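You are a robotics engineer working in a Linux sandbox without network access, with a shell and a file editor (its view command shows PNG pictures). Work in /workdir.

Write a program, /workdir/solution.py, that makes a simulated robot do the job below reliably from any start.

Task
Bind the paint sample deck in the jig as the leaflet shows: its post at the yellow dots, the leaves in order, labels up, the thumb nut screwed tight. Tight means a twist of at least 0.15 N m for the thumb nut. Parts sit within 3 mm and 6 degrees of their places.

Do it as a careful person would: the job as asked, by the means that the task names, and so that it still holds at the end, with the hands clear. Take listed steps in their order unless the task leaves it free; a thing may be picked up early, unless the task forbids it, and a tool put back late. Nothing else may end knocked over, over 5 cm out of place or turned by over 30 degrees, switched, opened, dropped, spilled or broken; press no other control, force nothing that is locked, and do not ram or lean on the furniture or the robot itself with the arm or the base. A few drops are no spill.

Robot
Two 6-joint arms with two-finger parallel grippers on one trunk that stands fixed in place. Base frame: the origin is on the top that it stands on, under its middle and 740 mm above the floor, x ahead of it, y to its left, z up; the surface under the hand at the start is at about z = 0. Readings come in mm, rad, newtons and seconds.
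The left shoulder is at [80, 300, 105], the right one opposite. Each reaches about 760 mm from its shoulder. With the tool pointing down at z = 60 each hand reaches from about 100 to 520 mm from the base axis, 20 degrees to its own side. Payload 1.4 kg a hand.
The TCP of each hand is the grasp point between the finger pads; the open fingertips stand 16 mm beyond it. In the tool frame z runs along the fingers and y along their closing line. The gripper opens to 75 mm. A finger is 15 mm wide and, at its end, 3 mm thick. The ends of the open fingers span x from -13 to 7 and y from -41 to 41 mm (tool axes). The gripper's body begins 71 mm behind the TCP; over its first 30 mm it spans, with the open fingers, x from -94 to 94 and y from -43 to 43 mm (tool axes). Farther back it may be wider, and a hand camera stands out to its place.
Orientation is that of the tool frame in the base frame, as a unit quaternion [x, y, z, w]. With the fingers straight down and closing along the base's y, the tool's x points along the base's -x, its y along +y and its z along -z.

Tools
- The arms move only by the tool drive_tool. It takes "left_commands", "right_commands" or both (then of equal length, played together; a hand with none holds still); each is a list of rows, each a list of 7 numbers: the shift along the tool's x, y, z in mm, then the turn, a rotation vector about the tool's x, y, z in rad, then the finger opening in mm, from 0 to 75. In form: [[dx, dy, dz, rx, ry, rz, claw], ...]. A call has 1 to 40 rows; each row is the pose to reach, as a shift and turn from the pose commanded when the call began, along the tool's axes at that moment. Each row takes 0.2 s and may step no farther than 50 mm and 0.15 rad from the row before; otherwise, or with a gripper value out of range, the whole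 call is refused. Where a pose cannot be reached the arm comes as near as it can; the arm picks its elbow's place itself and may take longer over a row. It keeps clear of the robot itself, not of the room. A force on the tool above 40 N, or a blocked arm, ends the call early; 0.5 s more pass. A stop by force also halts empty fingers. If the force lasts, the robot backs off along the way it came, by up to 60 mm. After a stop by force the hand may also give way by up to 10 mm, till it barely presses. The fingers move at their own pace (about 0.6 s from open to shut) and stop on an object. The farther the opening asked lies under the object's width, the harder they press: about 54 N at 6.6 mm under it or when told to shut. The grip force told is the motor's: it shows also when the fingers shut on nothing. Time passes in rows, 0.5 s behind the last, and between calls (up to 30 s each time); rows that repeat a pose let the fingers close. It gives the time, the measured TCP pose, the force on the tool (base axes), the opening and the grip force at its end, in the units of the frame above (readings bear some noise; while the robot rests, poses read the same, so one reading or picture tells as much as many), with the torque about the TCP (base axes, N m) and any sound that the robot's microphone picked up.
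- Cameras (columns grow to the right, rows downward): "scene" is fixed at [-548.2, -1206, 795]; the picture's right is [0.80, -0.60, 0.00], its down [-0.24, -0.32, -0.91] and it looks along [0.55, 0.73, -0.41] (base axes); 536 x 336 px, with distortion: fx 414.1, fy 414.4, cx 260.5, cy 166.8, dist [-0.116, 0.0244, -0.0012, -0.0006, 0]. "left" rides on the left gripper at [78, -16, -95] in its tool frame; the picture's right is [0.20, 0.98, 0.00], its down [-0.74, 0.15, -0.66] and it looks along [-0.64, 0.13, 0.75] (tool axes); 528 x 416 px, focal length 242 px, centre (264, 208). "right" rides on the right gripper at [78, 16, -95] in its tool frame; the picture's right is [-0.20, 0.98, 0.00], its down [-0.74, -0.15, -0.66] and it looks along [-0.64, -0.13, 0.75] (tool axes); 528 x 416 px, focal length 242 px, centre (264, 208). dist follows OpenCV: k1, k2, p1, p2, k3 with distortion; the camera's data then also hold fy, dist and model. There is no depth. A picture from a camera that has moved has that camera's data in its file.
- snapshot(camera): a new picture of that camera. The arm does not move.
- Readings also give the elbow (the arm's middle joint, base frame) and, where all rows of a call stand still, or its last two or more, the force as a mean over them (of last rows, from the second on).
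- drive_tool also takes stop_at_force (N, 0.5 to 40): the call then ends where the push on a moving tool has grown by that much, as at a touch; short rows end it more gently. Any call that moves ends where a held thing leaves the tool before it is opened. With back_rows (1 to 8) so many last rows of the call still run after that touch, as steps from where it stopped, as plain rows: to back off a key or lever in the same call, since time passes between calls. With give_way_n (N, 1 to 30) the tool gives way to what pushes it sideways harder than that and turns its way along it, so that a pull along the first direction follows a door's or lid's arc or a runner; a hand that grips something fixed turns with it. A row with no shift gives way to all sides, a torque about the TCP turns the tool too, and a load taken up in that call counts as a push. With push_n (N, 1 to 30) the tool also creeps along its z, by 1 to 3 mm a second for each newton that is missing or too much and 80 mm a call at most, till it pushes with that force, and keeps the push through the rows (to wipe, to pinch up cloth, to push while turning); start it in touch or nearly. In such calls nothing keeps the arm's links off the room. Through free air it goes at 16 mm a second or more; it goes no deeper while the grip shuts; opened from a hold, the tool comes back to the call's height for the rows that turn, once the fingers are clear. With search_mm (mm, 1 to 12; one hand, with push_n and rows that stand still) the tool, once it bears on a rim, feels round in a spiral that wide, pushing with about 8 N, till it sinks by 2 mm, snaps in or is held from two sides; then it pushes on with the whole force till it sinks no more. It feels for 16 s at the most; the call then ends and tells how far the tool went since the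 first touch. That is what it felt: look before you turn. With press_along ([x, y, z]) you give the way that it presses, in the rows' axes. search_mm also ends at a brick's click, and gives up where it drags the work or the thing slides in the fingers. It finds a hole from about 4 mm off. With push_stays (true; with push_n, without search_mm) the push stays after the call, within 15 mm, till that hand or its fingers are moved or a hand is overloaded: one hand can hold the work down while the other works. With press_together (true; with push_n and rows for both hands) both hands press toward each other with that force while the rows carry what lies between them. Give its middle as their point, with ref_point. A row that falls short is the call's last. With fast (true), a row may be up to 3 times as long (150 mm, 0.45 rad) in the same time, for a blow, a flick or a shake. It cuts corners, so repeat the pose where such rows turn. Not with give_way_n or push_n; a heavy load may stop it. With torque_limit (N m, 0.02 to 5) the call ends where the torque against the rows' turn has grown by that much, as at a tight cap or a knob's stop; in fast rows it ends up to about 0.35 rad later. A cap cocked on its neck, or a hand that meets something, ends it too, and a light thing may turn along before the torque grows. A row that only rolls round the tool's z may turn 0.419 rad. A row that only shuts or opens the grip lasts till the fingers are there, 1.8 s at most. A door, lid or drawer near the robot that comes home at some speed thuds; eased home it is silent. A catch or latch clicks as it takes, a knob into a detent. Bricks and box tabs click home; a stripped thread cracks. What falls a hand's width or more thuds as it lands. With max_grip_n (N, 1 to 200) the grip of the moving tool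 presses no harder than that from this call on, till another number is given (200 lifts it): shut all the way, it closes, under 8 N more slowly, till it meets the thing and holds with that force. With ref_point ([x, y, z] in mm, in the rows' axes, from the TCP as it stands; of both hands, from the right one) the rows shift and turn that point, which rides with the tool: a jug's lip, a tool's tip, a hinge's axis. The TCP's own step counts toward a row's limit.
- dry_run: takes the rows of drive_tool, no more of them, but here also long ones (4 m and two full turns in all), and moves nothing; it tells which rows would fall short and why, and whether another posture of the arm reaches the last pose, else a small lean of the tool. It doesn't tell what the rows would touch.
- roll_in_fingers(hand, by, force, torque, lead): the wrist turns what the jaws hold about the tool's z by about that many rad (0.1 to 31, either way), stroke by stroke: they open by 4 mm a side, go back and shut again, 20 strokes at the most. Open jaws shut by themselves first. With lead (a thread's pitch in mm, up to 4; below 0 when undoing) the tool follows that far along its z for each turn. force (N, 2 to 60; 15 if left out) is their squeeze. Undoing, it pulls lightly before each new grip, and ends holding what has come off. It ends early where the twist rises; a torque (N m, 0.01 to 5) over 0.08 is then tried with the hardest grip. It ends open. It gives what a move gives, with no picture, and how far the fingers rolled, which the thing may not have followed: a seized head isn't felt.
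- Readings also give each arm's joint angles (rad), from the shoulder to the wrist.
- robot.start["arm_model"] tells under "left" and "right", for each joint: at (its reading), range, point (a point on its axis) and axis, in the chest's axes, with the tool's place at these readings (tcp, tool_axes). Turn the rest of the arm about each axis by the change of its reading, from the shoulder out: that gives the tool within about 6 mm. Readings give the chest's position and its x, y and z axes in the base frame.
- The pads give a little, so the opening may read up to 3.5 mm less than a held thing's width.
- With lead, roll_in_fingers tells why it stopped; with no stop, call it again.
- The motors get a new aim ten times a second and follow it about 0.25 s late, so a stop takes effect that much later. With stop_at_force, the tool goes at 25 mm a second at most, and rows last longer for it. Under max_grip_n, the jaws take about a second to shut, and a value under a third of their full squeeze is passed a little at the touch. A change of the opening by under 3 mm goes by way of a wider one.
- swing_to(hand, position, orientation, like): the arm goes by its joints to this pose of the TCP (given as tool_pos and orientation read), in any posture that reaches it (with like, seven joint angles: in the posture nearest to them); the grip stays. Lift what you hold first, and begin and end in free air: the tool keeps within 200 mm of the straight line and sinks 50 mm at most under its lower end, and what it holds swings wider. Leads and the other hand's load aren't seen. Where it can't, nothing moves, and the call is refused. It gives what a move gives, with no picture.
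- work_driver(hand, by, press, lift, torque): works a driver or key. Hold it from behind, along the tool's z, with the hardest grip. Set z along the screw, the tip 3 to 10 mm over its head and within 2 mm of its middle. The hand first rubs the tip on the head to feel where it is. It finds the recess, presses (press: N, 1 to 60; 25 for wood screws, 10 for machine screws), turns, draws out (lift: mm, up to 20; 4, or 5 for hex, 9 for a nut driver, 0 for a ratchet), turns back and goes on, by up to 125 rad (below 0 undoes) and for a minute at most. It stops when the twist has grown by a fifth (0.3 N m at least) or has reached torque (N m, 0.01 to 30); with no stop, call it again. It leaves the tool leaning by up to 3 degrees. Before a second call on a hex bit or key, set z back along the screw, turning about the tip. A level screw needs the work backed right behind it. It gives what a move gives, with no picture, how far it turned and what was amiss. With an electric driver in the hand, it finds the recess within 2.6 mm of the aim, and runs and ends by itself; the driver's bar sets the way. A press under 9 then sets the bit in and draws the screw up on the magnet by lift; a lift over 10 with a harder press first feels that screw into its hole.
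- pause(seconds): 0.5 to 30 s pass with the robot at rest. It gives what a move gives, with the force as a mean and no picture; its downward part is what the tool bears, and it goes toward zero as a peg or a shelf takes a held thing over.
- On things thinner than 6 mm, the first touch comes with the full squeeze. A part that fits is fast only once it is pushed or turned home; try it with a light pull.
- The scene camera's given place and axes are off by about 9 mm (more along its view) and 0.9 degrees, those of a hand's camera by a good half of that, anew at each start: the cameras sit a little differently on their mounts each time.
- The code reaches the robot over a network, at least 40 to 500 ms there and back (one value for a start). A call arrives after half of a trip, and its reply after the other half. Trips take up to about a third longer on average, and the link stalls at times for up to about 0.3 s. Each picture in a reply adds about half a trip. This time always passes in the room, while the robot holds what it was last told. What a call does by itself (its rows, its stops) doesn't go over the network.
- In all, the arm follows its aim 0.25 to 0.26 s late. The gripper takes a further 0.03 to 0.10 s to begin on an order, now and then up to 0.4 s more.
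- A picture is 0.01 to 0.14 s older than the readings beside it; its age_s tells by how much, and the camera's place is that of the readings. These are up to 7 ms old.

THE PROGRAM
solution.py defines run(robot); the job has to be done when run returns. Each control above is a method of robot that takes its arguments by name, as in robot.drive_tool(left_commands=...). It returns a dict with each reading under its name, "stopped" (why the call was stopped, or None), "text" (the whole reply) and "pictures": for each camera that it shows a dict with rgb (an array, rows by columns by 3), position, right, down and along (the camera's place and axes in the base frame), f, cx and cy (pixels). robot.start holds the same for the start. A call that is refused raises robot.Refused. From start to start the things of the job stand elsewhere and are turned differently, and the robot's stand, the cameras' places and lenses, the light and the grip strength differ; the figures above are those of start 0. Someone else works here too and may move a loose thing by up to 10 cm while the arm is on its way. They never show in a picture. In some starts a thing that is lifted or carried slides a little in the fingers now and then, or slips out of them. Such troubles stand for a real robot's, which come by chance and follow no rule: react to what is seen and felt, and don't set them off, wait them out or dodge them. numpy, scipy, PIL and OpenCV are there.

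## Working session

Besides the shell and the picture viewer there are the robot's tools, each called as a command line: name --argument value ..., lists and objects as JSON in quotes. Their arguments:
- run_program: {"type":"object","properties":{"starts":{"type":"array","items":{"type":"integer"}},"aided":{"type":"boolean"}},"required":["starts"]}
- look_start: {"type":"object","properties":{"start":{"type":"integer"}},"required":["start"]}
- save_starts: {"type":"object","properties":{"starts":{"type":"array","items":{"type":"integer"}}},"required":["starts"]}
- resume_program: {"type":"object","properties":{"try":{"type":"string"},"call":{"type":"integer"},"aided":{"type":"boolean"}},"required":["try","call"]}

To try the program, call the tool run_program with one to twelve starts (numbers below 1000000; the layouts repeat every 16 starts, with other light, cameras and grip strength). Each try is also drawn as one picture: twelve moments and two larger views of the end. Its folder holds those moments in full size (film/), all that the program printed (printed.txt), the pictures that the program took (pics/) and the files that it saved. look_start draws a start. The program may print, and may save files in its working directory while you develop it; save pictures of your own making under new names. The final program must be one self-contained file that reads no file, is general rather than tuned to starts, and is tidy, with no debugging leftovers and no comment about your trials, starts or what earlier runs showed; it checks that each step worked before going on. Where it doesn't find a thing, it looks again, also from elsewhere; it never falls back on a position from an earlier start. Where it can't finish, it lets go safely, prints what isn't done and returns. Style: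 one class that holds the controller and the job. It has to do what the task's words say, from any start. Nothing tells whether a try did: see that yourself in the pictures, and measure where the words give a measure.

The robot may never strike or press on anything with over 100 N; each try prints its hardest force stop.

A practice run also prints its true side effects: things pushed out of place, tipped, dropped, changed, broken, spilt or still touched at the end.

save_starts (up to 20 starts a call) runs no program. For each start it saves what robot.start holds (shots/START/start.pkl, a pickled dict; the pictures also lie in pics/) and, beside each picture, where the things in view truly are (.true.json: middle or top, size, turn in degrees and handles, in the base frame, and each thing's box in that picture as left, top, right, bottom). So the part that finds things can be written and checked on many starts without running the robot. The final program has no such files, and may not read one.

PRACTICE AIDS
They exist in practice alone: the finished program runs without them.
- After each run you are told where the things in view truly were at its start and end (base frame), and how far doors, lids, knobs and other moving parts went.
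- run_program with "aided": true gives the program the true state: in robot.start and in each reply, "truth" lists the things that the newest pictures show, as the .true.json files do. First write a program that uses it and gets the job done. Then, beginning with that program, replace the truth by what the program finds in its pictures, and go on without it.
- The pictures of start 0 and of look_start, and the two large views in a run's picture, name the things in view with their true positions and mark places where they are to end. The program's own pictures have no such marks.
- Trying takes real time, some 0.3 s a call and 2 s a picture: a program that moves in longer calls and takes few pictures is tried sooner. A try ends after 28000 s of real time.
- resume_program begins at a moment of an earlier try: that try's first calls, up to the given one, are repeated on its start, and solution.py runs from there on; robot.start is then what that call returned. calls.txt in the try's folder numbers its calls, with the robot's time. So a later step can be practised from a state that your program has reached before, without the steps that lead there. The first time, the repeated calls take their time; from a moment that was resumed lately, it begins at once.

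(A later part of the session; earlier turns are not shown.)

```bash
cd /workdir && sed -n '/# -* the nut/,/# -* the job/p' old/src_032/74_hand.py; diff -r old/src_032 src | grep -v '^[<>] ' ; diff old/src_032/72_plan.py src/72_plan.py; diff old/src_032/50_arm.py src/50_arm.py; cat src/50_arm.py
```

```text
    # ------------------------------------------------------------ the nut

    def lead_of(self, arm):
        dx, dy = self.seat(self.nut)[:2, 3] - arm.point[0, :2]
        return wrap(heading_of(self.tool(arm)) - np.pi - np.arctan2(dy, dx))

    def wind(self, arm, grip, last, height, press=0.0, **options):
        """Swings the tool round the post to a lead, as for a nut at a height over its seat. Gives the twist on the wrist.

        Joints that hardly move get no lead for their friction, and the command lies lower by press, so that the deck stays down.
        """
        first, place, postures = self.lead_of(arm), raised(self.seat(self.nut), height), [arm.q]
        for lead in np.linspace(first, last, int(abs(last - first) / (8 * DEG)) + 2)[1:]:
            postures.append(self.posture(arm, self.facing(arm, self.nut, place, grip, lead), postures[-1], MARGIN / 3))
        band = arm.band * self.loads(arm, arm.q)
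        lags = band.mean(0) + 0.4 * (band[1] - band[0]) * np.tanh(np.diff(postures, axis=0) / (0.5 * DEG))
        lags[:, 1] -= press / self.point_rates(arm, TIP)[2, 1]
        reply = self.send(arm, list(np.clip(postures[1:] + lags, arm.low + 1e-3, arm.high - 1e-3)), **options)
        return reply[arm.name + "_wrist_torque"] @ forward(arm, arm.q)[0][:3, 2]

    def tighten(self):
        """Turns the nut down stroke by stroke, until it lies on the washer and withstands the twist."""
        nut, opening = self.nut, self.nut.width + GAP - 4
        grips = [pointing_down(0, 0, -10, 0, pitch * DEG) @ pose(-TIP * UP) for pitch in (0, 3, 6, 10, 15, 20, 25, 30)]
        (first, last), arm, grip = max(((self.sweep(arm, grip), arm, grip) for grip in grips for arm in self.arms),
                                       key=lambda option: option[0][0] - option[0][1] + tilt_of(option[2]))
        print("  tighten", arm.name, first / DEG, last / DEG, round(180 - tilt_of(grip) / DEG))  # DEV
        require(first - last > 30 * DEG, "the thumb nut can't be turned where it is")

        def goal(height):
            return self.facing(arm, nut, raised(self.seat(nut), height), grip, first)

        self.make_room(arm)
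        self.travel(arm, goal(28), width=opening)
        self.loosen(self.jig, SHIFTED * LEVEL)
        if not self.watch(arm, "above")[1]:
            self.lose(self.jig, "isn't where it was")
        self.slide(arm, goal(max(self.offset(nut)[0, 2], 0.0)), 4)
        idle = []
        for _ in range(int(9 * 2 * np.pi / (first - last))):
            self.loosen(nut, 0.5 * SHIFTED)
            if not self.watch(arm, "stroke")[0] or not self.sits(nut):
                self.lose(nut, "isn't on the post")
            height = max(self.offset(nut)[0, 2], 0.0)
            self.settle(arm, goal(height), TIP * UP, 1.2, 2.0, 2 * DEG, 3)
            self.fingers(arm, 0, FIRM if height < 3.5 else SQUEEZE)
            require(abs(arm.width - nut.width + 2) < 3.5, "the thumb nut didn't come between the fingers")
            twist = -self.wind(arm, grip, first - 10 * DEG, height, PRESS) - max(idle, default=0.15) if height < 3.5 else 0.0
            print("      width", arm.width, "twist", round(twist, 2), "idle", np.round(idle[-1:], 2))  # DEV
            if twist < 0.8 * TWIST:
                self.wind(arm, grip, last, height, PRESS, torque_limit=float(np.clip(TWIST - twist, 0.15, TWIST)))
            self.fingers(arm, opening)
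            if twist >= 0.8 * TWIST:
                self.slide(arm, raised(self.tool(arm), 45), 8)
                self.watch(arm, "tight")  # DEV
                return self.accept(nut)
            idle.append(abs(self.wind(arm, grip, first, height)))
        raise RuntimeError("the thumb nut doesn't get tight")

    # ------------------------------------------------------------ the job
diff -r old/src_032/10_geom.py src/10_geom.py
75a76,86
diff -r old/src_032/20_shapes.py src/20_shapes.py
22c22
---
33c33,34
---
90c91
---
diff -r old/src_032/50_arm.py src/50_arm.py
5a6
47c48
---
diff -r old/src_032/62_track.py src/62_track.py
21c21,22
---
94c95,97
---
98c101,102
---
102c106
---
diff -r old/src_032/70_find.py src/70_find.py
6c6,8
---
diff -r old/src_032/72_plan.py src/72_plan.py
21c21
---
54c54
---
56c56,57
---
139,142c140,143
---
148,149c149,150
---
diff -r old/src_032/74_hand.py src/74_hand.py
69c69
---
175a176
228c229,230
---
230c232
---
237c239
---
245a248,271
247c273,276
---
253a283,284
264,269c295,303
---
271c305
---
273c307
---
278a313,315
280,281c317
---
21c21
<             return length((off[0] - 3 * UP) / (3.5, 3.5, 6)) < 1 and tilt_of(self.placed(thing)) < 12 * DEG
---
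>             return length(off[0, :2]) < 8 and -3 < off[0, 2] < 8.7 and tilt_of(self.placed(thing)) < 14 * DEG
54c54
<         rises, steepest = (0, 2.7)[:1 + awkward], 80 if awkward and thing is self.nut else 35
---
>         rises, steepest = (0, 2.7)[:1 + awkward], 170 if awkward and thing is self.nut else 35
56c56,57
<             holds = [(0, (-6 if thing is self.nut else 0.5) + rise, heading, rise / 2) for rise in rises for heading in range(0, 360, 20)]
---
>             holds = [(0, (-6 if thing is self.nut else 0.5) + rise, heading + np.arctan2(T[2, 1], T[2, 0]) / DEG, rise / 2)
>                      for rise in rises for heading in range(0, 360, 20)]
139,142c140,143
<         grip, ahead, free = self.in_hand(arm), heading_of(self.placed(self.jig)), []
<         if thing.round:  # it rights itself when it's put down a little aslant
<             pitch = np.arctan2(-grip[2, 0], -grip[2, 2]) - 10 * DEG
<             grip = grip @ pose(PAD, turn((0, 0.5 * pitch, 0))) @ pose(-PAD)
---
>         grip, ahead, hand, free = self.in_hand(arm), heading_of(self.placed(self.jig)), hand_points(arm.span + GAP), []
>         if thing.round:  # it rights itself when it's put down aslant; a nut that was upside down first comes to lie on its side
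>             pitch = np.arctan2(-grip[2, 0], -grip[2, 2])
>             grip = grip @ pose(PAD, turn((0, pitch - np.clip(pitch / 2 + 5 * DEG, -42 * DEG, 42 * DEG), 0))) @ pose(-PAD)
148,149c149,150
<             if (np.abs(points[:, :2] - (265, -10)) < (140, 112)).all() and self.gap(points + 3 * UP, thing) > 8 and self.reaches(
<                     arm, tool, raised(tool, 20), margin=3 * DEG):
---
>             if (np.abs(points[:, :2] - (265, -10)) < (140, 112)).all() and self.gap(np.r_[points + 3 * UP, carry(tool, hand)], thing) > 8 \
>                     and self.reaches(arm, tool, raised(tool, 20), margin=3 * DEG):
5a6
> SIDE = [-1.0, -60]
47c48
<         self.back, self.washer, self.nut = self.parts[0], self.parts[-2], self.parts[-1]
---
>         self.back, *_, self.front, self.washer, self.nut = self.parts

# ---------------------------------------------------------------- the controller and the job

OPEN, GAP, SQUEEZE, FIRM = 75.0, 19.0, 25.0, 50.0
PILOT, PRESS, TWIST, STEPS = 3.0, 6.0, 0.3, 30
SIDE = [-1.0, -60]
TIP, PAD = np.array([1.6, 0.0, 16.0]), np.array([1.6, 0.0, 11.0])
MARGIN, LEAST_BEND = 2 * DEG, 25 * DEG
FRICTION = np.array([0.24, 0.6, 0.5, 0.32, 0.32, 0.31]) * DEG
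SCATTER = np.array([0.08, 0.15, 0.15, 0.15, 0.1, 0.1]) * DEG
PLAY_WIDTH = 0.15 * DEG
SHIFTED = np.array([2.0, 2.0, 2.0, DEG, DEG, 1.5 * DEG])
LYING = np.array([5.0, 5.0, 8.0, 7 * DEG, 7 * DEG, 8 * DEG])
LEVEL = np.array([1.0, 1.0, 0.05, 0.01, 0.01, 1.0])
FLOOR = np.array([0.15, 0.15, 0.25, 0.15 * DEG, 0.15 * DEG, 0.08 * DEG])

# What the filter holds of each arm, with its first guess and uncertainty: joint offsets, sag, gear play,
# an error that changes from place to place, the arm's place on the trunk and the camera's on its mount.
LOCAL = np.array([0.06, 0.09, 0.09, 0.12, 0.12, 0.12]) * DEG
ARM_GUESS = np.r_[np.zeros(6), np.array([0, -0.3, -0.1, -0.2, -0.7, 0, -0.12, -0.02, -0.02, -0.02, -0.02, 0]) * DEG, np.zeros(18)]
ARM_SPREAD = np.r_[np.array([0.7, 0.7, 0.7, 3, 3, 3]) * DEG, np.full(6, 0.5 * DEG), np.full(6, 0.07 * DEG), LOCAL,
                   4.0, 4.0, 4.0, np.full(3, 0.3 * DEG), 4.0, 4.0, 7.0, np.full(3, 0.45 * DEG)]


# Places from which to look over the table: the arm, the tool's x, y, z and its heading in degrees.
LOOKOUTS = [(0, 230, 255, 170, -10), (1, 330, -190, 170, 10), (1, 190, -220, 150, 10), (1, 460, -200, 150, 10),
            (1, 230, -290, 150, -85), (1, 180, -190, 150, 100), (1, 250, -60, 160, 30), (0, 260, 90, 160, -20),
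            (0, 250, 400, 160, 20), (0, 170, 150, 150, -80), (0, 200, 300, 150, 85)]


def in_work_area(points):
    """Whether points lie over the table, short of the leaflet."""
    return (np.abs(points[..., :2] - (360, 70)) < (320, 470)).all(-1) & ~(points[..., :2] > (465, -80)).all(-1)


def require(condition, trouble):
    if not condition:
        raise RuntimeError(trouble)


class DeckBinder:
    def __init__(self, robot):
        self.robot = robot
        self.state, self.spread = np.zeros(0), np.zeros((0, 0))
        self.arms = [self.make_arm(name) for name in ("left", "right")]
        self.things = [self.make_thing(*entry) for entry in THINGS]
        self.jig, self.post, *self.parts = self.things
        self.back, *_, self.front, self.washer, self.nut = self.parts
        self.stack, self.due, self.tub_x = [], self.back, 222.0
        self.random, self.readings = np.random.default_rng(0), None
        self.take_readings(robot.start)
        for arm in self.arms:
            arm.lever = forward(arm, arm.rest)[1][:3]

    def make_slots(self, guess, sigma):
        first = len(self.state)
        self.state = np.r_[self.state, guess]
        self.spread = np.diag(np.r_[np.diag(self.spread), np.square(sigma)])
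        return np.arange(first, len(self.state))

    def make_arm(self, name):
        start = self.robot.start
        model, picture = start["arm_model"][name], start["pictures"][name]
        chest = pose(start["chest position"], np.transpose(start["chest axes"]))
        real = length(np.array(model["axis"])) > 0.5
        low, high = np.array(model["range"])[real].T
        low[2] = max(low[2], LEAST_BEND)

        def frame(place, axes):
            return pose(place, Rotation.from_matrix(np.transpose(axes)).as_matrix())

        camera = frame(picture["position"], [picture[axis] for axis in ("right", "down", "along")])
        rest = np.array(model["at"])[real]
        return SimpleNamespace(
            name=name, rest=rest, low=low, high=high, point=carry(chest, np.array(model["point"])[real]),
            axis=unit(np.array(model["axis"])[real]) @ chest[:3, :3].T, home=chest @ frame(model["tcp"], model["tool_axes"]),
            mount=inverse(self.read_pose(start, name)) @ camera, slots=self.make_slots(ARM_GUESS, ARM_SPREAD),
            q=rest, lag=np.zeros(6), side=np.zeros(6), band=np.array([-FRICTION, FRICTION]),
            aim=OPEN, width=OPEN, span=0.0, held=None, source=None, bias=ORIGIN, lead=0.0, view=None, calibrated=False)

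    def make_thing(self, name, shape, probes):
        return SimpleNamespace(name=name, shape=shape, probes=probes, round=shape is WASHER or shape is NUT,
                               width={"washer": 22.0, "thumb nut": 26.0}.get(name, 46.0), height=13.0 if shape is NUT else THICK,
                               base=None, parent=None, last=None, sought=set(), rounds=0, tries=0, slots=self.make_slots(np.zeros(6), np.zeros(6)))

    # ------------------------------------------------------------ readings and motion

    @staticmethod
    def read_pose(reply, name):
        return pose(reply[name + "_tool_pos"], Rotation.from_quat(reply[name + "_orientation"]).as_matrix())

    @staticmethod
    def fell_short(reply):
        return bool(reply["stopped"]) or "out of reach" in reply["text"]

    def take_readings(self, reply):
        self.readings = reply
        for arm in self.arms:
            q = solve(arm, self.read_pose(reply, arm.name), arm.q, -8 * DEG)
            moved = q - arm.q
            arm.q, arm.lag, arm.width = q, arm.lag - moved, reply[arm.name + "_width"]
            if np.abs(moved).max() > 0.04 * DEG:
                arm.side = np.clip(arm.side + moved / PLAY_WIDTH, -1, 1)
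                keep, local = np.exp(-length(moved) / (25 * DEG)), arm.slots[18:24]
                self.state[local] *= keep
                self.spread[local] *= keep
                self.spread[:, local] *= keep
                self.spread[local, local] += (1 - keep ** 2) * LOCAL ** 2
        return reply

    def tool(self, arm, state=None, q=None):
        """Where the tool truly is at these joint readings. The joints' offsets cost little in place at the rest pose."""
        q = arm.q if q is None else q
        offset, sag, play, local, stand = (self.state if state is None else state)[arm.slots[:30]].reshape(5, 6)
        error = offset + sag * forward(arm, q)[1][2] / 300 + play * arm.side + local
        axes = turn(stand[3:])
        shift = stand[:3] - arm.lever @ offset + arm.home[:3, 3] - axes @ arm.home[:3, 3]
        return pose(shift, axes) @ forward(arm, q + error)[0]

    def posture(self, arm, goal, seed=None, margin=MARGIN):
        """The joint readings that truly put the tool at a pose. Both they and the true angles keep within the limits."""
        q = solve(arm, goal, seed, margin)
        goal = forward(arm, q)[0]
        for _ in range(2):
            q = solve(arm, goal @ inverse(self.tool(arm, q=q)) @ forward(arm, q)[0], q, margin)
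        return q

    def reaches(self, arm, *goals, margin=MARGIN):
        misses = (step_of(inverse(goal) @ self.tool(arm, q=self.posture(arm, goal, margin=margin))) for goal in goals)
        return all(length(miss[:3]) < 1.5 and length(miss[3:]) < 0.3 * DEG for miss in misses)

    @staticmethod
    def loads(arm, q):
        """How much more than usual each joint's friction is: the shoulder's grows with the reach."""
        return np.array([1, 0.1 + abs(forward(arm, q)[1][2, 1]) / 320, 1, 1, 1, 1])

    def follow(self, arm, postures, width=None, touching=False, **options):
        """Moves through the postures, each joint's command leading by what its friction takes."""
        arm.aim = arm.aim if width is None else width
        start, q, lag, commands = arm.q, arm.q, arm.lag, []
        for goal in postures:
            moving, band = np.abs(goal - q) > 0.03 * DEG, arm.band * self.loads(arm, goal)
            lag = np.where(moving, np.where(goal > q, band[1], band[0]), (lag + band.mean(0)) / 2)
            q = np.where(moving, goal, q)
            commands.append(np.clip(q + lag, arm.low + 1e-3, arm.high - 1e-3))
        reply = self.send(arm, commands, **options)
        if not touching and len(postures) <= 3 and not self.fell_short(reply):
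            for row, asked in enumerate((q < start, q > start)):
                arm.band[row] += 0.3 * asked * np.clip(arm.lag / self.loads(arm, q) - arm.band[row], -FRICTION, FRICTION)
        return reply

    def send(self, arm, commands, **options):
        """Sends commanded postures as rows, in as few calls as the limits on rows allow."""
        while True:
            back, rows, last = inverse(forward(arm, arm.q + arm.lag)[0]), [], np.zeros(6)
            for command in commands[:40]:
                step = step_of(back @ forward(arm, command)[0])
                if length(step[3:]) > 2.4:
                    break
                n = int(max(length(step[:3] - last[:3]) / 48, length(step[3:] - last[3:]) / 0.146)) + 1
                if len(rows) + n > 40:
                    break
                rows += [[*map(float, last + (step - last) * (i + 1) / n), float(arm.aim)] for i in range(n)]
                last, reached, commands = step, command, commands[1:]
            arm.lag = reached - arm.q
            reply = self.drive(arm, rows, **options)
            if arm.held and arm.width < arm.span - 5:
                self.lose(arm.held, "slipped out of the fingers")
            if self.fell_short(reply) or not commands:
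                return reply

    def drive(self, arm, rows, **options):
        reply = self.take_readings(self.robot.drive_tool(**{arm.name + "_commands": rows}, **options))
        if self.fell_short(reply):
            for each in self.arms:
                self.resume(each)
        return reply

    def resume(self, arm):
        """Commands the pose at which an arm stands, since a stop leaves the commands of both arms unknown."""
        place, axes, joints = (self.readings[arm.name + key] for key in ("_tool_pos", "_orientation", "_joint angles"))
        arm.lag = np.zeros(6)
        with contextlib.suppress(self.robot.Refused):
            self.take_readings(self.robot.swing_to(hand=arm.name, position=place, orientation=axes, like=joints))

    def line(self, arm, start, goal, q, stride=25.0):
        """Postures along a straight line of the tool."""
        step = step_of(inverse(start) @ goal)
        n = int(max(length(step[:3]) / stride, length(step[3:]) / (0.004 * stride))) + 1
        postures = []
        for i in range(1, n + 1):
            q = self.posture(arm, start @ nudge(step * i / n), q, MARGIN / 3)
            postures.append(q)
        return postures

    def slide(self, arm, goal, stride=25.0, **options):
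        return self.follow(arm, self.line(arm, self.tool(arm), goal, arm.q, stride), **options)

    def arc(self, arm, first, last):
        """Postures from one to another by the joints, without a dip between them."""
        J = forward(arm, (first + last) / 2)[1]
        n = int(max(length(J[:3] @ (last - first)) / 38, length(J[3:] @ (last - first)) / 0.125, np.abs(last - first).max() / 0.14)) + 1
        z_first, z_last = (forward(arm, q)[0][2, 3] for q in (first, last))
        postures = []
        for share in np.r_[np.arange(1, n) / n, 1 - 0.3 / n, 1.0]:
            q = first + share * (last - first)
            T = forward(arm, q)[0]
            postures.append(solve(arm, raised(T, z_first + share * (z_last - z_first) - T[2, 3]), q, MARGIN / 2))
        return postures

    def intrusion(self, points):
        """How far points reach into the room that is left to the leaflet ahead, and to the tub on the right."""
        x, y, z = points.T
        return np.array([np.minimum(y + 105, x - 385 - 0.5 * z).max(), np.min([x - self.tub_x, -330 - y, 100 - z], axis=0).max()])

    def route(self, arm, goal, height=82.0):
        """Postures that lift hand and load to a height, go over to the goal and down to it. A wide swing is drawn in."""
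        start, points = self.tool(arm), hand_points(arm.width if arm.held else OPEN)
        if arm.held:
            points = np.r_[points, carry(inverse(self.in_hand(arm)), arm.held.shape.point)]
        above_start, above_goal = (raised(T, max(0.0, height - carry(T, points)[:, 2].min())) for T in (start, goal))
        allowed = np.maximum(self.intrusion(carry(above_start, points)), self.intrusion(carry(above_goal, points))).clip(0) + 5

        def excess(way):
            return max(0.0, *((self.intrusion(carry(self.tool(arm, q=q), points)) - allowed).max() for q in way))

        postures = [arm.q] + (self.line(arm, start, above_start, arm.q) if above_start[2, 3] > start[2, 3] + 3 else [])
        first, last = postures[-1], self.posture(arm, above_goal)
        way = self.arc(arm, first, last)
        halfway = forward(arm, way[len(way) // 2])[0]
        for share in (1.0, 0.85, 0.7, 0.55):
            if excess(way) > 0:
                halfway[:2, 3] = share * (start + goal)[:2, 3] / 2 + (1 - share) * arm.point[0, :2]
                middle = solve(arm, halfway, (first + last) / 2, MARGIN)
                way = min(way, self.arc(arm, first, middle) + self.arc(arm, middle, last), key=excess)
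        if above_goal[2, 3] > goal[2, 3]:
            way += self.line(arm, above_goal, goal, last, 15.0)
        return postures[1:] + way

    def travel(self, arm, goal, height=82.0, **options):
        postures = self.route(arm, goal, height)
        reply = self.follow(arm, postures, **options)
        require(not self.fell_short(reply) or np.abs(arm.q - postures[-1]).max() < 3 * DEG, f"the {arm.name} arm's way is blocked")

    def point_rates(self, arm, point):
        """How each joint moves a point of the tool and turns the tool."""
        T, J = forward(arm, arm.q)
        return np.vstack([J[:3] + np.cross(J[3:].T, T[:3, :3] @ point).T, J[3:]])

    def sink_way(self, arm, point):
        """How the shoulder moves a point of the tool for each millimetre that it lifts it."""
        rate = self.point_rates(arm, point)[:3, 1]
        return rate / rate[2]

    def sink(self, arm, point, depth):
        """Lowers a point of the tool by the shoulder alone, while their friction holds the other joints still."""
        step = -depth / self.point_rates(arm, point)[2, 1] * np.eye(6)[1]
        self.follow(arm, [arm.q + share * step for share in np.linspace(0, 1, int(abs(depth) / 2) + 3)[1:]], touching=True)

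    def settle(self, arm, goal, point, across, down, angle, tries):
        """Brings a point of the tool onto its goal in small steps, moving only the joints that are worth it.

        Its miss across is taken along the way that it would sink.
        """
        scale = np.diag(1 / np.array([across, across, down, angle, angle, angle]))
        scale[:2, 2] = -self.sink_way(arm, point)[:2] / across
        for _ in range(tries):
            T, J = self.tool(arm), scale @ self.point_rates(arm, point)
            miss = scale @ np.r_[carry(goal, point) - carry(T, point), turn_of(goal[:3, :3] @ T[:3, :3].T)]
            if max(length(miss[:2]), abs(miss[2]), length(miss[3:])) < 1:
                return
            plans = []
            for used in itertools.product((0, 1), repeat=6):
                step = np.linalg.solve((J * used).T @ (J * used) + np.eye(6) / (3 * DEG) ** 2, (J * used).T @ miss)
                step = np.clip(arm.q + step, arm.low + MARGIN / 3, arm.high - MARGIN / 3) - arm.q
                doubt = SCATTER * used * np.where(step * arm.side < 0, 1.5, 1.0)
                plans.append((((J @ step - miss) ** 2).sum() + 0.25 * ((J * doubt) ** 2).sum(), step))
            step = min(plans, key=lambda plan: plan[0])[1]
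            if np.abs(step).max() < 0.03 * DEG:
                return
            play = self.state[arm.slots[12:18]] * (np.sign(step) - arm.side) * (step != 0)
            self.follow(arm, [arm.q + step - play] * 2)
```

```bash
cd /workdir && cat src/40_things.py src/60_see.py src/62_track.py src/70_find.py; cat tails/log.py tails/j3.py; cat mkresume.py; ls tails
```

```text
# ---------------------------------------------------------------- colours

# Ranges of hue (degrees), saturation and brightness (1 is that of the picture's lighter parts).
# Brass is told from wood as being yellower or else deeper in colour, and it may glare.
COLOURS = {
    "purple": ((255, 295), (0.25, 2), (0.15, 9)), "blue": ((220, 240), (0.3, 2), (0.15, 9)),
    "teal": ((160, 192), (0.35, 2), (0.15, 9)), "green": ((98, 142), (0.28, 2), (0.15, 9)),
    "yellow": ((43, 66), (0.4, 2), (0.5, 9)), "orange": ((14, 31), (0.58, 2), (0.3, 9)),
    "red": ((-12, 12), (0.42, 2), (0.2, 9)), "jig blue": ((204, 221), (0.16, 0.66), (0.1, 9)),
    "brass": ((41.5, 76), (0.3, 2), (0.12, 9)),
    "dark": (None, (-1, 0.25), (-1, 0.62)), "white": (None, (-1, 0.24), (0.85, 9)), "any": (None, (-1, 2), (-1, 99))}
LEAF_ORDER = ("purple", "blue", "teal", "green", "yellow", "orange", "red")


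def likeness(view, colour):
    """For each pixel, 1 where it has the colour, -1 where not and 0 where the hand is in the way."""
    if not view.colours:
        hue, saturation, brightness = cv2.split(cv2.cvtColor(cv2.GaussianBlur(view.rgb, (0, 0), 0.7), cv2.COLOR_RGB2HSV))
        view.colours["all"] = hue, saturation, brightness / np.percentile(brightness[view.blocked == 0], 75)
    if colour not in view.colours:
        hue, saturation, brightness = view.colours["all"]
        hues, saturations, brightnesses = COLOURS[colour]
        inside = np.minimum(np.minimum(saturation - saturations[0], saturations[1] - saturation) / 0.06,
                            np.minimum(brightness - brightnesses[0], brightnesses[1] - brightness) / 0.08)
        if hues:
            off = hue - np.mean(hues) + (colour == "brass") * 30 * (saturation - 0.55)
            inside = np.minimum(inside, (np.ptp(hues) / 2 - np.abs((off + 180) % 360 - 180)) / 2.5)
        if colour == "brass":
            inside = np.maximum(inside, (view.rgb[..., 1] - 244) / 8)
        view.colours[colour] = (inside.clip(-1, 1) * (view.blocked == 0)).astype(np.float32)
    return view.colours[colour]


def colour_score(view, probes, poses):
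    """For each pose, how well the picture has the probes' colours (up to 1), and how much of them it shows."""
    score = shown = 0.0
    for colour, weight, points in probes:
        pixels = project(view, points @ poses[:, :3, :3].transpose(0, 2, 1) + poses[:, None, :3, 3])
        score = score + weight * sample(likeness(view, colour), pixels).mean(1)
        shown = shown + abs(weight) * sample((view.blocked == 0).astype(np.float32), pixels).mean(1)
    return score, shown


def scatter(T, spread, n, random):
    """Random poses round a pose."""
    steps = random.multivariate_normal(np.zeros(6), spread, n, method="cholesky")
    poses = np.tile(np.eye(4), (n, 1, 1))
    poses[:, :3, :3], poses[:, :3, 3] = Rotation.from_rotvec(steps[:, 3:]).as_matrix(), steps[:, :3]
    return T @ poses, steps


def colour_fit(view, probes, start, spread, random):
    """The pose near a start at which the colours fit best, by ever narrower random tries."""
    T, prior = start, np.linalg.inv(spread)
    for scale in (1.3, 0.8, 0.5, 0.3, 0.2, 0.1):
        poses, steps = scatter(T, spread * scale ** 2, 250, random)
        off = steps + step_of(inverse(start) @ T)
        score = colour_score(view, probes, poses)[0] - 0.004 * ((off @ prior) * off).sum(1)
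        T = T @ nudge(steps[np.argsort(-score)[:8]].mean(0))
    return T


def grid(x, y, z=0.0):
    return box(np.linspace(*x), y, (z,))


def border(x, y, z=0.0):
    return np.r_[grid((-x + 6, x - 6, 10), (-y, y), z), box((-x, x), np.linspace(-y + 6, y - 6, 5), (z,))]


# Probes: a colour, the weight for (or against) it, and the points at which it should show. The main colour is first,
# and last is the mark that tells which way round a thing lies.
def leaf_probes(colour):
    return [(colour, 0.45, np.r_[grid((-39, 72, 8), (-20.5, 0, 20.5)), box((-72,), (-18, 0, 18), (0,))]),
            (colour, -0.35, border(78, 26, -1.5)), (colour, -0.1, grid((-64, -46, 2), (-16, -6, 6, 16))),
            ("white", 0.1, grid((-64, -46, 2), (-16, -6, 6, 16)))]


FRONT_PROBES = [*[(colour, 0.08, box((10 * i - 30,), (-14, -5, 5, 14), (0,))) for i, colour in enumerate(LEAF_ORDER)],
                ("white", 0.3, np.r_[grid((39, 72, 4), (-20, -9, 9, 20)), grid((-38, 30, 5), (-20, 20))]),
                ("white", -0.14, grid((-64, -46, 2), (-16, 0, 16)))]
BACK_PROBES = [("dark", 0.45, grid((-72, 72, 9), (-20.5, -8, 8, 20.5))), ("dark", -0.4, border(78, 26.5, -1.5)),
               ("brass", 0.15, box((POST_X,), (0,), (8, 14, 20, 26, 31)))]
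WASHER_PROBES = [("dark", 0.55, np.r_[ring(0, 0, 0, 6, 8), ring(0, 0, 0, 9.5, 12)]), ("dark", -0.45, ring(0, 0, -1.5, 14.5, 16))]
NUT_PROBES = [("brass", 0.55, np.r_[ring(0, 0, 0, 6.5, 8), ring(0, 0, 0, 11, 12), ring(0, 0, -9, 11, 12)]),
              ("brass", -0.45, ring(0, 0, -5, 20, 16))]
POST_PROBES = [("any", 1.0, box((0,), (0,), (0, -3, -6, -9)))]
JIG_PROBES = [("jig blue", 0.45, np.r_[grid((-91, 68, 9), (-41, -30, 30, 41), JIG_BASE), box((-91, 91), (-15, 0, 15), (JIG_BASE,))]),
              ("jig blue", -0.35, border(100, 50, 4)), ("yellow", 0.2, box((80, 86), (-33, -28, 28, 33), (JIG_BASE,)))]

# The jig, the post as it stands in the jig, then the parts in the order in which the leaflet stacks them.
THINGS = [("jig", jig_shape(), JIG_PROBES), ("post", POST, POST_PROBES), ("back cover", BACK_COVER, BACK_PROBES),
          *[(colour + " leaf", LEAF, leaf_probes(colour)) for colour in LEAF_ORDER],
          ("front cover", FRONT_COVER, FRONT_PROBES), ("washer", WASHER, WASHER_PROBES), ("thumb nut", NUT, NUT_PROBES)]

    # ------------------------------------------------------------ what is known of things

    def placed(self, thing, state=None):
        """A thing's pose in the base frame; it rides with its parent, a hand or the jig."""
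        state = self.state if state is None else state
        return self.frame_of(thing.parent, state) @ thing.base @ nudge(state[thing.slots])

    def frame_of(self, parent, state=None):
        if parent is None:
            return np.eye(4)
        return self.placed(parent, state) if parent is self.jig else self.tool(parent, state)

    def camera(self, arm, state=None):
        state = self.state if state is None else state
        return self.tool(arm, state) @ arm.mount @ nudge(state[arm.slots[30:]])

    def assume(self, thing, T, sigma, parent=None):
        """Forgets what was known of a thing and takes it to be at a pose, give or take sigma."""
        thing.base, thing.parent = inverse(self.frame_of(parent)) @ T, parent
        self.state[thing.slots] = self.spread[thing.slots] = self.spread[:, thing.slots] = 0
        self.loosen(thing, sigma)

    def loosen(self, thing, sigma):
        self.spread[thing.slots, thing.slots] += np.square(sigma)

    def linearise(self, predict, slots, state):
        T = predict(state)
        rates, back = np.zeros((6, len(state))), inverse(T)
        for i in slots:
            rates[:, i] = step_of(back @ predict(state + 1e-5 * (np.arange(len(state)) == i))) / 1e-5
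        return T, rates

    def learn(self, predict, slots, fit, floor, limit=np.inf):
        """Kalman update with a fitted pose, unless its surprise exceeds the limit. Tells whether it was made."""
        soften = np.linalg.inv(np.eye(6) + fit.curvature * np.square(floor))
        curvature, slope = soften @ fit.curvature, soften @ fit.slope
        state = self.state
        for _ in range(3):
            T, rates = self.linearise(predict, slots, state)
            miss = step_of(inverse(T) @ fit.pose) + rates @ (state - self.state)
            relief = np.linalg.inv(np.eye(6) + curvature @ rates @ self.spread @ rates.T)
            pull = relief @ (curvature @ miss - slope)
            state = self.state + self.spread @ rates.T @ pull
        if pull @ (miss - np.linalg.solve(curvature + 1e-3 * np.eye(6), slope)) > limit:
            return False
        link = self.spread @ rates.T
        self.state, self.spread = state, self.spread - link @ relief @ curvature @ link.T
        self.spread = (self.spread + self.spread.T) / 2
        return True

    # ------------------------------------------------------------ looking

    def picture(self, arm, reply=None):
        reply = reply or self.robot.snapshot(camera=arm.name)
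        view = make_view(reply["pictures"][arm.name])
        view.arm, arm.view = arm, view
        if not arm.calibrated and arm.width > OPEN - 2:
            arm.calibrated = self.calibrate_mount(arm, view)
        to_camera = inverse(self.camera(arm))
        view.blocked = silhouette(view, hand_shape(arm.width), to_camera @ self.tool(arm), 3)
        red, _, blue = np.median(view.rgb[view.blocked > 0], axis=0) + 1  # the grey hand tells the colour cast
        view.rgb = view.rgb * np.float32((red / blue) ** np.array([-0.4, 0.0, 0.4]))
        load = silhouette(view, arm.held.shape, to_camera @ self.placed(arm.held), 2) if arm.held else 0
        view.past_load = masked(view, view.blocked | load)
        return view

    def calibrate_mount(self, arm, view):
        """Learns how the camera sits on the gripper from the outline of the open fingers."""
        def predict(state):
            return inverse(self.camera(arm, state)) @ self.tool(arm, state)

        shape = hand_shape(arm.width)
        T, rates = self.linearise(predict, arm.slots[30:], self.state)
        spread, best = rates @ self.spread @ rates.T, None
        for attempt in range(40):
            start = T @ nudge(self.random.multivariate_normal(np.zeros(6), spread) * min(attempt, 1.3))
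            fit = fit_edges(view, shape, start, spread, 20, lambda T: finger_edges(view, shape, T))
            if fit and (best is None or fit.quality > best.quality):
                best = fit
            if best and best.quality > 0.8:
                break
        return bool(best) and best.quality > 0.6 and self.learn(predict, arm.slots[30:], best, FLOOR)

    def fit_thing(self, view, thing, start, spread, coarse, reach=5):
        """Fits a thing's edges near a pose, if wanted its colours first. Gives the fit only where both agree."""
        to_camera = inverse(self.camera(view.arm))
        others = [(other.shape, to_camera @ self.placed(other)) for other in (self.jig, self.due)
                  if other is not thing and other.base is not None and (other is self.jig or other.parent)]

        def select(T):
            return visible_edges(view, thing.shape, T, others)

        plain, probes = view if thing is view.arm.held else view.past_load, thing.probes
        if thing is self.jig:
            probes = [(colour, weight, points[~hidden_by(thing.shape, points, inverse(start)[:3, 3])]) for colour, weight, points in probes]
            probes = [probe for probe in probes if len(probe[2]) > 2]
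        if coarse:
            start = colour_fit(plain, probes, start, spread, self.random)
        fit = fit_edges(view, thing.shape, start, spread, reach, select)
        if fit is None:
            return None
        (score,), (shown,) = colour_score(plain, probes, fit.pose[None])
        fit.colour, fit.shown = score / max(shown, 0.05), shown
        tilt = tilt_of(inverse(to_camera) @ fit.pose)
        aslant = thing.round * (min(1.0, abs(np.sin(2 * tilt)) / 0.55) ** 2 + 0.1 * tilt)
        fit.merit = (fit.quality - 0.3) * fit.colour * np.sqrt(shown) * (1 - 0.25 * aslant)
        return fit if fit.quality > 0.5 and shown > 0.1 and (fit.colour > 0.2 or (thing.round and fit.quality > 0.75)) else None

    def relative(self, view, thing):
        """A thing's pose before the camera as a function of the filter's state, and the slots that this depends on."""
        slots = np.unique(np.r_[view.arm.slots, thing.slots, thing.parent.slots if thing.parent else []]).astype(int)
        return (lambda state: inverse(self.camera(view.arm, state)) @ self.placed(thing, state)), slots

    def best_fit(self, view, thing, T, spread, best=None):
        """Fits a thing in ever wider ways, until a fit is good."""
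        tries = (0.3, False, 5), (1.0, True, 5), (1.0, False, 10), (1.0, True, 5), (2.0, False, 16), (2.0, True, 5)
        for slack, coarse, reach in tries[:1 if thing is self.post else None]:
            if best and best.quality > 0.75:
                break
            fit = self.fit_thing(view, thing, T, spread + np.diag(np.square(slack * SHIFTED)), coarse, reach)
            if fit and (best is None or fit.quality > best.quality + 0.03):
                best = fit
        return best

    def track(self, view, thing):
        """Finds a thing in the picture near where it is expected, and learns from that."""
        predict, slots = self.relative(view, thing)
        if colour_score(view, thing.probes, predict(self.state)[None])[1][0] < 0.2:
            return None
        T, rates = self.linearise(predict, slots, self.state)
        best = self.best_fit(view, thing, T, rates @ self.spread @ rates.T)
        if thing is self.post:
            return best if best and best.quality > 0.7 and self.learn(predict, slots, best, FLOOR, 16) else None
        if best and not self.learn(predict, slots, best, FLOOR, 25):
            if thing is self.jig and view.arm.held:  # too little of it shows to believe in a jump
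                return None
            self.loosen(thing, 3 * (SHIFTED * LEVEL if thing is self.jig else SHIFTED))
            self.learn(predict, slots, best, FLOOR)
        return best

    def search(self, view, thing, poses, spread, variants):
        """Sound fits of a thing, the best first, from variants of the likeliest of many poses."""
        to_camera, fits = inverse(self.camera(view.arm)), []
        score = colour_score(view if thing is view.arm.held else view.past_load, thing.probes, to_camera @ poses)[0]
        for _ in range(4):
            i = score.argmax()
            if score[i] < 0.2:
                break
            fits += [self.fit_thing(view, thing, to_camera @ poses[i] @ variant, spread, True) for variant in variants]
            score[length(poses[:, :3, 3] - poses[i, :3, 3]) < (15 if thing.round else 30)] = -1
        fits = sorted((fit for fit in fits if fit and fit.colour > 0.35), key=lambda fit: -fit.merit)
        fits = [self.best_fit(view, thing, fit.pose, spread, fit) for fit in fits[:4]]
        least = (1.2 if thing.round or thing is self.back else 1.45) - 0.1 * min(thing.rounds, 2)
        return sorted((fit for fit in fits if fit.quality > 0.6 and fit.quality + fit.colour > least), key=lambda fit: -fit.merit)

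    def spot(self, view, thing):
        """Seeks a thing anywhere on the table in this picture. The nut, and a part that was lost, may lie aslant."""
        colour, _, points = thing.probes[0]
        v, u = np.nonzero(cv2.blur(likeness(view.past_load, colour), (3, 3)) > 0.5)
        camera, height = self.camera(view.arm), 0.0 if thing is self.jig else 16.0
        rays = np.c_[(np.c_[u, v] - view.centre) / view.f, np.ones(len(u))] @ camera[:3, :3].T
        rays /= np.minimum(rays[:, 2:], -1e-3)
        ways = rays * (height + points[0, 2] - camera[2, 3])
        near = np.flatnonzero((length(ways) < (350 if thing.round else 480)) & in_work_area(camera[:3, 3] + ways))
        if len(near) < 25:
            return False
        n, lost = 2500 if thing.round else 8000, thing.last is not None and thing is not self.jig
        aslant = lost * (self.random.random(n) < 0.7)
        axes = Rotation.from_rotvec(np.outer(self.random.uniform(-np.pi, np.pi, n), UP)) * Rotation.from_rotvec(
            self.random.normal(size=(n, 3)) * np.outer(aslant * (not thing.round), (20 * DEG, 10 * DEG, 0)))
        heights = height + points[0, 2] + aslant * self.random.uniform(-12, 50, n)
        poses = np.tile(np.eye(4), (n, 1, 1))
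        poses[:, :3, :3] = axes.as_matrix()
        poses[:, :3, 3] = camera[:3, 3] + rays[self.random.choice(near, n)] * (heights - camera[2, 3])[:, None] - axes.apply(
            points[self.random.integers(len(points), size=n)])
        variants = [np.eye(4), flat(0, 0, 0, 0 if thing.round else np.pi)]
        if thing is self.nut or (lost and thing.round):
            variants += [toppled(axis, 35 * DEG) for axis in ring(0, 0, 0, 1, 6)]
        if thing is self.nut and lost:
            variants += [toppled(axis, 90 * DEG) for axis in ring(0, 0, 0, 1, 10)] + [toppled((1, 0, 0), np.pi)]
        sigma = LYING * LEVEL if thing is self.jig else LYING * (1, 1, 1, 2, 2, 1) if lost and not thing.round else LYING
        for fit in self.search(view, thing, poses, np.diag(np.square(sigma + SHIFTED * 2)), variants):
            T = camera @ fit.pose
            face_up = unit(fit.pose[:3, 3]) @ fit.pose[:3, 2] < -0.35 and tilt_of(T) < 58 * DEG
            if (face_up or (thing is self.nut and lost)) and in_work_area(T[:3, 3]) and -25 < T[2, 3] < 90:
                mark, shown = colour_score(view.past_load, thing.probes[-1:], fit.pose[None])
                marked = mark > -0.7 * shown - 0.01 and (thing.rounds or shown > 0.45 * abs(thing.probes[-1][1]))
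                lean = 1 + 1.5 * (lost or thing is self.nut)
                self.assume(thing, raised(at_rest(T), height - T[2, 3]), sigma * (3, 3, 1 + 2 * lost, lean, lean, 1))
                if fit.shown > 0.6 and marked and self.learn(*self.relative(view, thing), fit, FLOOR, 25):
                    return True
                thing.base = None
                break
        return False

    def regain(self, view, thing):
        """Seeks the held part where it may have slid or swung to in the fingers."""
        T, pivot = self.placed(thing), pose(carry(self.in_hand(view.arm), PAD))
        sigma = np.array([6, 6, 6, 8 * DEG, 15 * DEG, (70 if view.arm.span < 10 else 8) * DEG])
        poses = scatter(T @ pivot, np.diag(np.square(sigma)), 6000, self.random)[0] @ inverse(pivot)
        for fit in self.search(view, thing, poses, np.diag(np.square(3 * SHIFTED)), [np.eye(4)]):
            found = self.camera(view.arm) @ fit.pose
            if distance_to(thing.shape, carry(inverse(found) @ self.tool(view.arm), [PAD]))[0] < 12:
                self.assume(thing, found, 3 * SHIFTED, view.arm)
                self.learn(*self.relative(view, thing), fit, FLOOR)
                print("  REGAINED", (step_of(inverse(T) @ found) / (1, 1, 1, DEG, DEG, DEG)).round())  # DEV
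                return fit
        return None

    def lose(self, thing, trouble):
        """Gives up what was believed of a thing's place, and the step in hand with it."""
        thing.last, thing.sought = thing.last if thing.base is None else self.placed(thing)[:3, 3], set()
        for part in self.parts:
            if part is thing or (part.parent is thing and part not in self.stack):
                part.base = part.parent = None
        for arm in self.arms:
            arm.held = None if arm.held is thing else arm.held
        thing.base = None
        raise RuntimeError(f"the {thing.name} {trouble}")

    def confirm(self, arm, thing):
        """Looks at a part before it is gripped. Tells whether it lies as believed, or else was found anew near by."""
        view = self.picture(arm)
        fit = self.track(view, thing)
        turned = fit and thing is self.nut and self.best_fit(view, thing, fit.pose @ toppled((1, 0, 0), np.pi), np.diag(SHIFTED ** 2))
        least = (0.6 if thing in (self.back, self.washer) else 0.85) - 0.05 * thing.tries
        if fit and fit.quality > max(least, turned.quality - 0.03 if turned else 0):
            return True
        thing.last = self.placed(thing)[:3, 3]
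        if not self.spot(view, thing):
            self.lose(thing, "isn't where it was")
        return False

    def lookout(self, arm, x, y, z, heading):
        """The most upright tool pose that the arm reaches at this place, if any."""
        axis = np.cross(unit((x, y, 0) - arm.point[0] * (1, 1, 0)), UP)
        poses = (pose((x, y, z), turn(axis * lean * DEG)) @ pointing_down(0, 0, 0, heading * DEG) for lean in range(0, 61, 5))
        return next((T for T in poses if self.intrusion(carry(T, hand_points(OPEN))).max() < 0 and self.reaches(
            arm, T, margin=4 * DEG)), None)

    def park(self, arm):
        """Sends an arm back to its own side, clear of everything. Tells whether it had to move."""
        x, y, z = self.tool(arm)[:3, 3]
        away = y / arm.point[0, 1] < 0.8 or x > 330 or z < 90
        if away:
            self.travel(arm, pointing_down(250, arm.point[0, 1], 130), 95)
        return away

    def make_room(self, arm):
        return self.park(self.arms[arm is self.arms[0]])

    def survey(self, place, stray):
        """Looks for all that isn't yet in the jig from one place, or from somewhere near it."""
        arm = self.arms[place[0]]
        goal = self.lookout(arm, *place[1:] + stray * self.random.uniform(-1, 1, 4) * (40, 40, 15, 25))
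        for thing in self.things:
            thing.sought.add(place)
        if goal is None:
            return
        if goal[1, 3] / arm.point[0, 1] < 0.6:
            self.make_room(arm)
        self.travel(arm, goal, 105, width=None if arm.held else OPEN)
        view = self.picture(arm)
        for thing in (self.jig, *self.parts):
            if thing.parent is None:
                (self.spot if thing.base is None else self.track)(view, thing)

    def find(self, thing):
        """Looks round the table until the thing's place is known, first near where it was last."""
        places = LOOKOUTS if thing.last is None else sorted(LOOKOUTS, key=lambda place: length(
            thing.last[:2] - carry(flat(*place[1:4], place[4] * DEG), (30, 0, 0))[:2]))
        for place in places:
            if thing.base is None and place not in thing.sought:
                self.survey(place, thing.rounds > 0)
        thing.sought, thing.rounds = set(), thing.rounds + 1 if thing.base is None else 0
        require(thing.base is not None, f"the {thing.name} isn't to be seen")
import pickle as _pk, traceback as _tb, time as _time
np.set_printoptions(precision=2,suppress=True,linewidth=200)
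class Logger:
    def __init__(s,r):
        s.r=r; s._l={}; s.start=r.start; s.Refused=r.Refused; s.f=open('log.pkl','wb'); s.n=0; s.t=r.start.get('time_s',0); s.truth={}; s.put('start',{},r.start)
    def put(s,name,kw,rep):
        d=dict(rep)
        if d.get('pictures'): d['pictures']={c:{**p,'rgb':cv2.imencode('.png',np.ascontiguousarray(p['rgb']),[cv2.IMWRITE_PNG_COMPRESSION,1])[1].tobytes()} for c,p in d['pictures'].items()}
        s.t=d.get('time_s',s.t); s.last={**getattr(s,'_l',{}),**rep} if name!='start' else dict(rep); s._l=s.last
        tr=d.get('truth') or []
        for t in (tr['things'] if isinstance(tr,dict) else tr): s.truth[t['name']]=t
        _pk.dump((name,kw,d),s.f); s.f.flush()
    def __getattr__(s,name):
        def call(**kw):
            try: rep=getattr(s.r,name)(**kw)
            except s.Refused as e:
                s.put(name,kw,{'refused':str(e)}); print('REFUSED',name,str(e)[:200]); raise
            s.n+=1; s.put(name,kw,rep)
            if s.n>2000: raise KeyError('ABORT')
            if rep.get('stopped'): print('  #%d STOP'%s.n,name,str(rep['stopped'])[:160])
            return rep
        return call
import builtins as _bi, base64 as _b64
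_dev=open('dev.txt','w')
def print(*a,**k): _bi.print(*a,file=_dev,flush=True)
def say(*a): print(*a); _bi.print(*a)
def restore(R,blob):
    b=DeckBinder.__new__(DeckBinder); b.__dict__.update(_pk.loads(_b64.b64decode(blob))); b.robot=R
    for t,(n,shape,probes) in zip(b.things,THINGS):
        if t is not b.jig: t.shape,t.probes=shape,probes
    return b
def _report(b,tag,fits):
    th=b.due; e=step_of(inverse(b.seat(th))@b.placed(th)); o=b.offset(th)
    entry=JIG_STOP-JIG_BED if th is b.back else POST_HEIGHT-THICK*(len(b.stack)-1)
    t=getattr(b.robot,'truth',{}).get({'washer':'black washer'}.get(th.name,th.name.replace(' leaf',' sample leaf')))
    print('   ',b.robot.n,tag,' '.join('%d/%d/%d'%(len(f.index),f.quality*100,f.colour*100) if f else '-' for f in fits),(o[0]-(0,0,entry*(tag in('aside','over','low','aim','sunk','up')))).round(1),(e[3:5] if th.round else e[3:])/DEG//.1*.1,*((t['centre'],t['yaw']) if t else ()))
DeckBinder.report=_report
_add=DeckBinder.add
def _add2(b,thing):
    print(thing.name,'call',b.robot.n,'t',round(b.robot.t),'cpu',round(_time.process_time()))
    return _add(b,thing)
DeckBinder.add=_add2
def run(robot):
    R=Logger(robot)
    try: DeckBinder(R).bind()
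    except Exception: say(_tb.format_exc()[-900:])
    print('END call',R.n,'t',round(R.t),'cpu',round(_time.process_time()))
from lab import *
import base64
b,L=replay(sys.argv[1],int(sys.argv[2]))
d=dict(b.__dict__); d.pop('robot')
for a in b.arms: a.view=None
for t in b.things[1:]: t.shape=t.probes=None
print([t.name for t in b.stack],[a.held and a.held.name for a in b.arms])
open('tails/blob.py','w').write('BLOB=%r\n'%base64.b64encode(pickle.dumps(d)))
blob.py
collect.py
e1.py
fr.py
j1.py
j2.py
j3.py
k1.py
k2.py
k3.py
log.py
m0.py
m1.py
m2.py
n1.py
n2.py
n3.py
n4.py
```

```bash
cd /workdir && cp -r src old/src_041 && cat ed.py && cat src/20_shapes.py | sed -n 55,105p && grep -n "def pointing_down" -A6 src/10_geom.py && sed -n 1,14p src/10_geom.py && cat t49.py
```

```text
def sub(f,a,b,n=1):
    f='/workdir/src/'+f; s=open(f).read(); assert s.count(a)>=1,(f,a); open(f,'w').write(s.replace(a,b) if n==0 else s.replace(a,b,n))
def between(f,a,b,new):
    f='/workdir/src/'+f; s=open(f).read(); i=s.index(a); j=s.index(b,i) if b else len(s); open(f,'w').write(s[:i]+new+s[j:])
import glob
def S(a,b,n=1):
    fs=[f.split('/')[-1] for f in sorted(glob.glob('/workdir/src/*.py')) if a in open(f).read()]; assert fs,a
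    for f in fs[:1 if n==1 else None]: sub(f,a,b,n)
def B(a,b,new):
    fs=[f.split('/')[-1] for f in sorted(glob.glob('/workdir/src/*.py')) if a in open(f).read()]; assert fs,a; between(fs[0],a,b,new)
    """About how far each point lies outside the shape."""
    return np.min([(points @ planes[:, :3].T + planes[:, 3]).max(1) for planes, _ in shape.solids], axis=0)


@functools.lru_cache(16)
def hand_shape(width):
    """The fingers at an opening and the gripper's body, in the tool's frame."""
    solids = [("", box((-70, 8), (-70, 70), (-85, -58)))]
    for side in (1, -1):
        def level(z, far, inner, outer):
            return [(x, side * (width / 2 + y), z) for x, y in ((6.8, inner), (far, inner), (6.8, outer), (far, inner + 1.5))]
        knee = level(-10.2, -28.6, 1.1, 7.4)
        solids += [("finger", np.array(level(16, -3.5, -0.1, 2.8) + [(-15.5, side * (width / 2 + 0.4), 5.2)] + knee)),
                   ("finger", np.array(knee + level(-48, -61, 3.0, 22.8))),
                   ("", np.array(level(-48, -61, 3.0, 22.8) + level(-58, -69, 3.3, 27)))]
    return make_shape(solids)


def hand_points(width):
    """Points on the fingers and under the gripper's body, in the tool's frame."""
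    return np.r_[hand_shape(width).point, box(np.linspace(-94, 94, 20), np.linspace(-43, 43, 9), (-71,)),
                 box(np.linspace(-70, 8, 7), (-70, -55, 55, 70), (-58,))]


# A part's frame lies in the middle of its top face, the post's in its tip, the jig's under its middle; x points to the post.
POST_X, POST_HEIGHT, THICK = 57.0, 36.0, 3.0
JIG_BASE, JIG_BED, JIG_STOP, JIG_TOP = 10.1, 26.7, 29.4, 60.8
PLATE = ("rim", box((-75, 75), (-23, 23), (-THICK, 0)))
HOLE = ("hole", ring(POST_X, 0, 0, 3.4, 16))
LEAF = make_shape([PLATE], [HOLE, ("label", oblong(-67.2, -42.8, 20.2))])
FRONT_COVER = make_shape([PLATE], [HOLE, ("label", oblong(-66.7, -43.3, 19.8))])
SHAFT = [np.r_[ring(0, 0, -POST_HEIGHT, 2.5), ring(0, 0, -14, 2.5)], np.r_[ring(0, 0, -14, 3), ring(0, 0, -1.3, 3), ring(0, 0, -0.3, 2)]]
POST = make_shape([("rounded", corners) for corners in SHAFT], spacing=1.2)
BACK_COVER = make_shape([PLATE] + [("rounded", corners + (POST_X, 0, POST_HEIGHT)) for corners in SHAFT])
WASHER = make_shape([("rim", np.r_[ring(0, 0, 0, 10.8, 32), ring(0, 0, -THICK, 10.8, 32)])], [("hole", ring(0, 0, 0, 3.35, 16))])
NUT = make_shape([("rim", np.r_[ring(0, 0, 0, 12.85, 32), ring(0, 0, -10, 12.85, 32)]),
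                  ("", np.r_[ring(0, 0, -10, 8), ring(0, 0, -13, 8)])], [("hole", ring(0, 0, z, 3.0, 16)) for z in (0, -13)])


def jig_shape(plates=0):
    """The jig, with as many plates in it as hide some of its edges."""
    solids = [("rounded", rounded_box(95.2, 45, 1.8, JIG_BASE, 1.55)), ("rounded", rounded_box(70.4, 17.9, 5, JIG_BED, 0.85))]
    if plates:
        solids.append(("", box((-75.5, 75.5), (-23.5, 23.5), (JIG_BED - 1, JIG_BED + plates * THICK - 0.5))))
    for side in (1, -1):
        solids.append(("stop", box((side * 76.1, side * 85.2), (-11.8, 11.8), (JIG_BASE, JIG_STOP))))
        for ends, top in (((51.4, 65.1), 34.6), ((-51.5, -65.3), JIG_TOP)):
            profile = ((24, JIG_BASE), (24, top - 5.3), (27.1, top), (33, top), (33, JIG_BASE))
            solids.append(("guide", np.array([(x, side * y, z) for x in ends for y, z in profile])))
    return make_shape(solids, [("dot", ring(82.3, side * 30.2, JIG_BASE + 0.1, 8.2, 16)) for side in (1, -1)])

43:def pointing_down(x, y, z, heading=0.0, pitch=0.0):
44-    """A tool pose whose camera looks along the heading, the fingers leaning forward by the pitch."""
45-    return flat(x, y, z, heading) @ pose(axes=turn((0, np.pi - pitch, 0)))
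46-
47-
48-def inverse(T):
49-    return pose(-T[:3, :3].T @ T[:3, 3], T[:3, :3].T)
"""Binds the paint sample deck: back cover, seven leaves, front cover, washer and thumb nut.

Lengths are in mm, angles in rad, poses are 4 x 4 matrices. The hand cameras fit edge models of the
parts to their pictures; one Kalman filter holds the parts' poses and the errors of arms and cameras.
"""
import contextlib
import functools
import itertools
from types import SimpleNamespace

import cv2
import numpy as np
from scipy.spatial import ConvexHull
from scipy.spatial.transform import Rotation
from lab import *
import re
# final state of all runs that ended with the nut seated
for d in sorted(glob.glob('runs/0[23]*_start*')):
    try: dev=open(d+'/dev.txt').read()
    except Exception: continue
    if 'thumb nut is tight' not in dev: continue
    L=load(d[5:],False); out=[]
    for n,k,r in L[-45:]:
        tr=r.get('truth')
        if not tr or n!='drive_tool': continue
        D={t['name'][:4]:t for t in tr if 't-shirt' not in t['name']}; nm='right' if 'right_commands' in k else 'left'
        if 'thum' not in D or 'back' not in D or 'fron' not in D: continue
        out.append((r[nm+'_width'],r[nm+'_wrist_torque'][2],bool(r['stopped']),D))
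    if not out: continue
    s=' '.join('%d:%.2f%s'%(D['thum']['yaw'],m,'S'*st) for w,m,st,D in out if 20<w<30)
    D=out[-1][3]; j=D['bind']['yaw'] if 'bind' in D else 0
    print(d[5:],s[-78:],'| end',int(D['thum']['yaw']),'t',D['back']['tilt'],''.join(str(int(D[x]['yaw']-j+5)) if x in D else '?' for x in ('back','purp','blue','teal','gree','yell','oran','red ','fron')))
```

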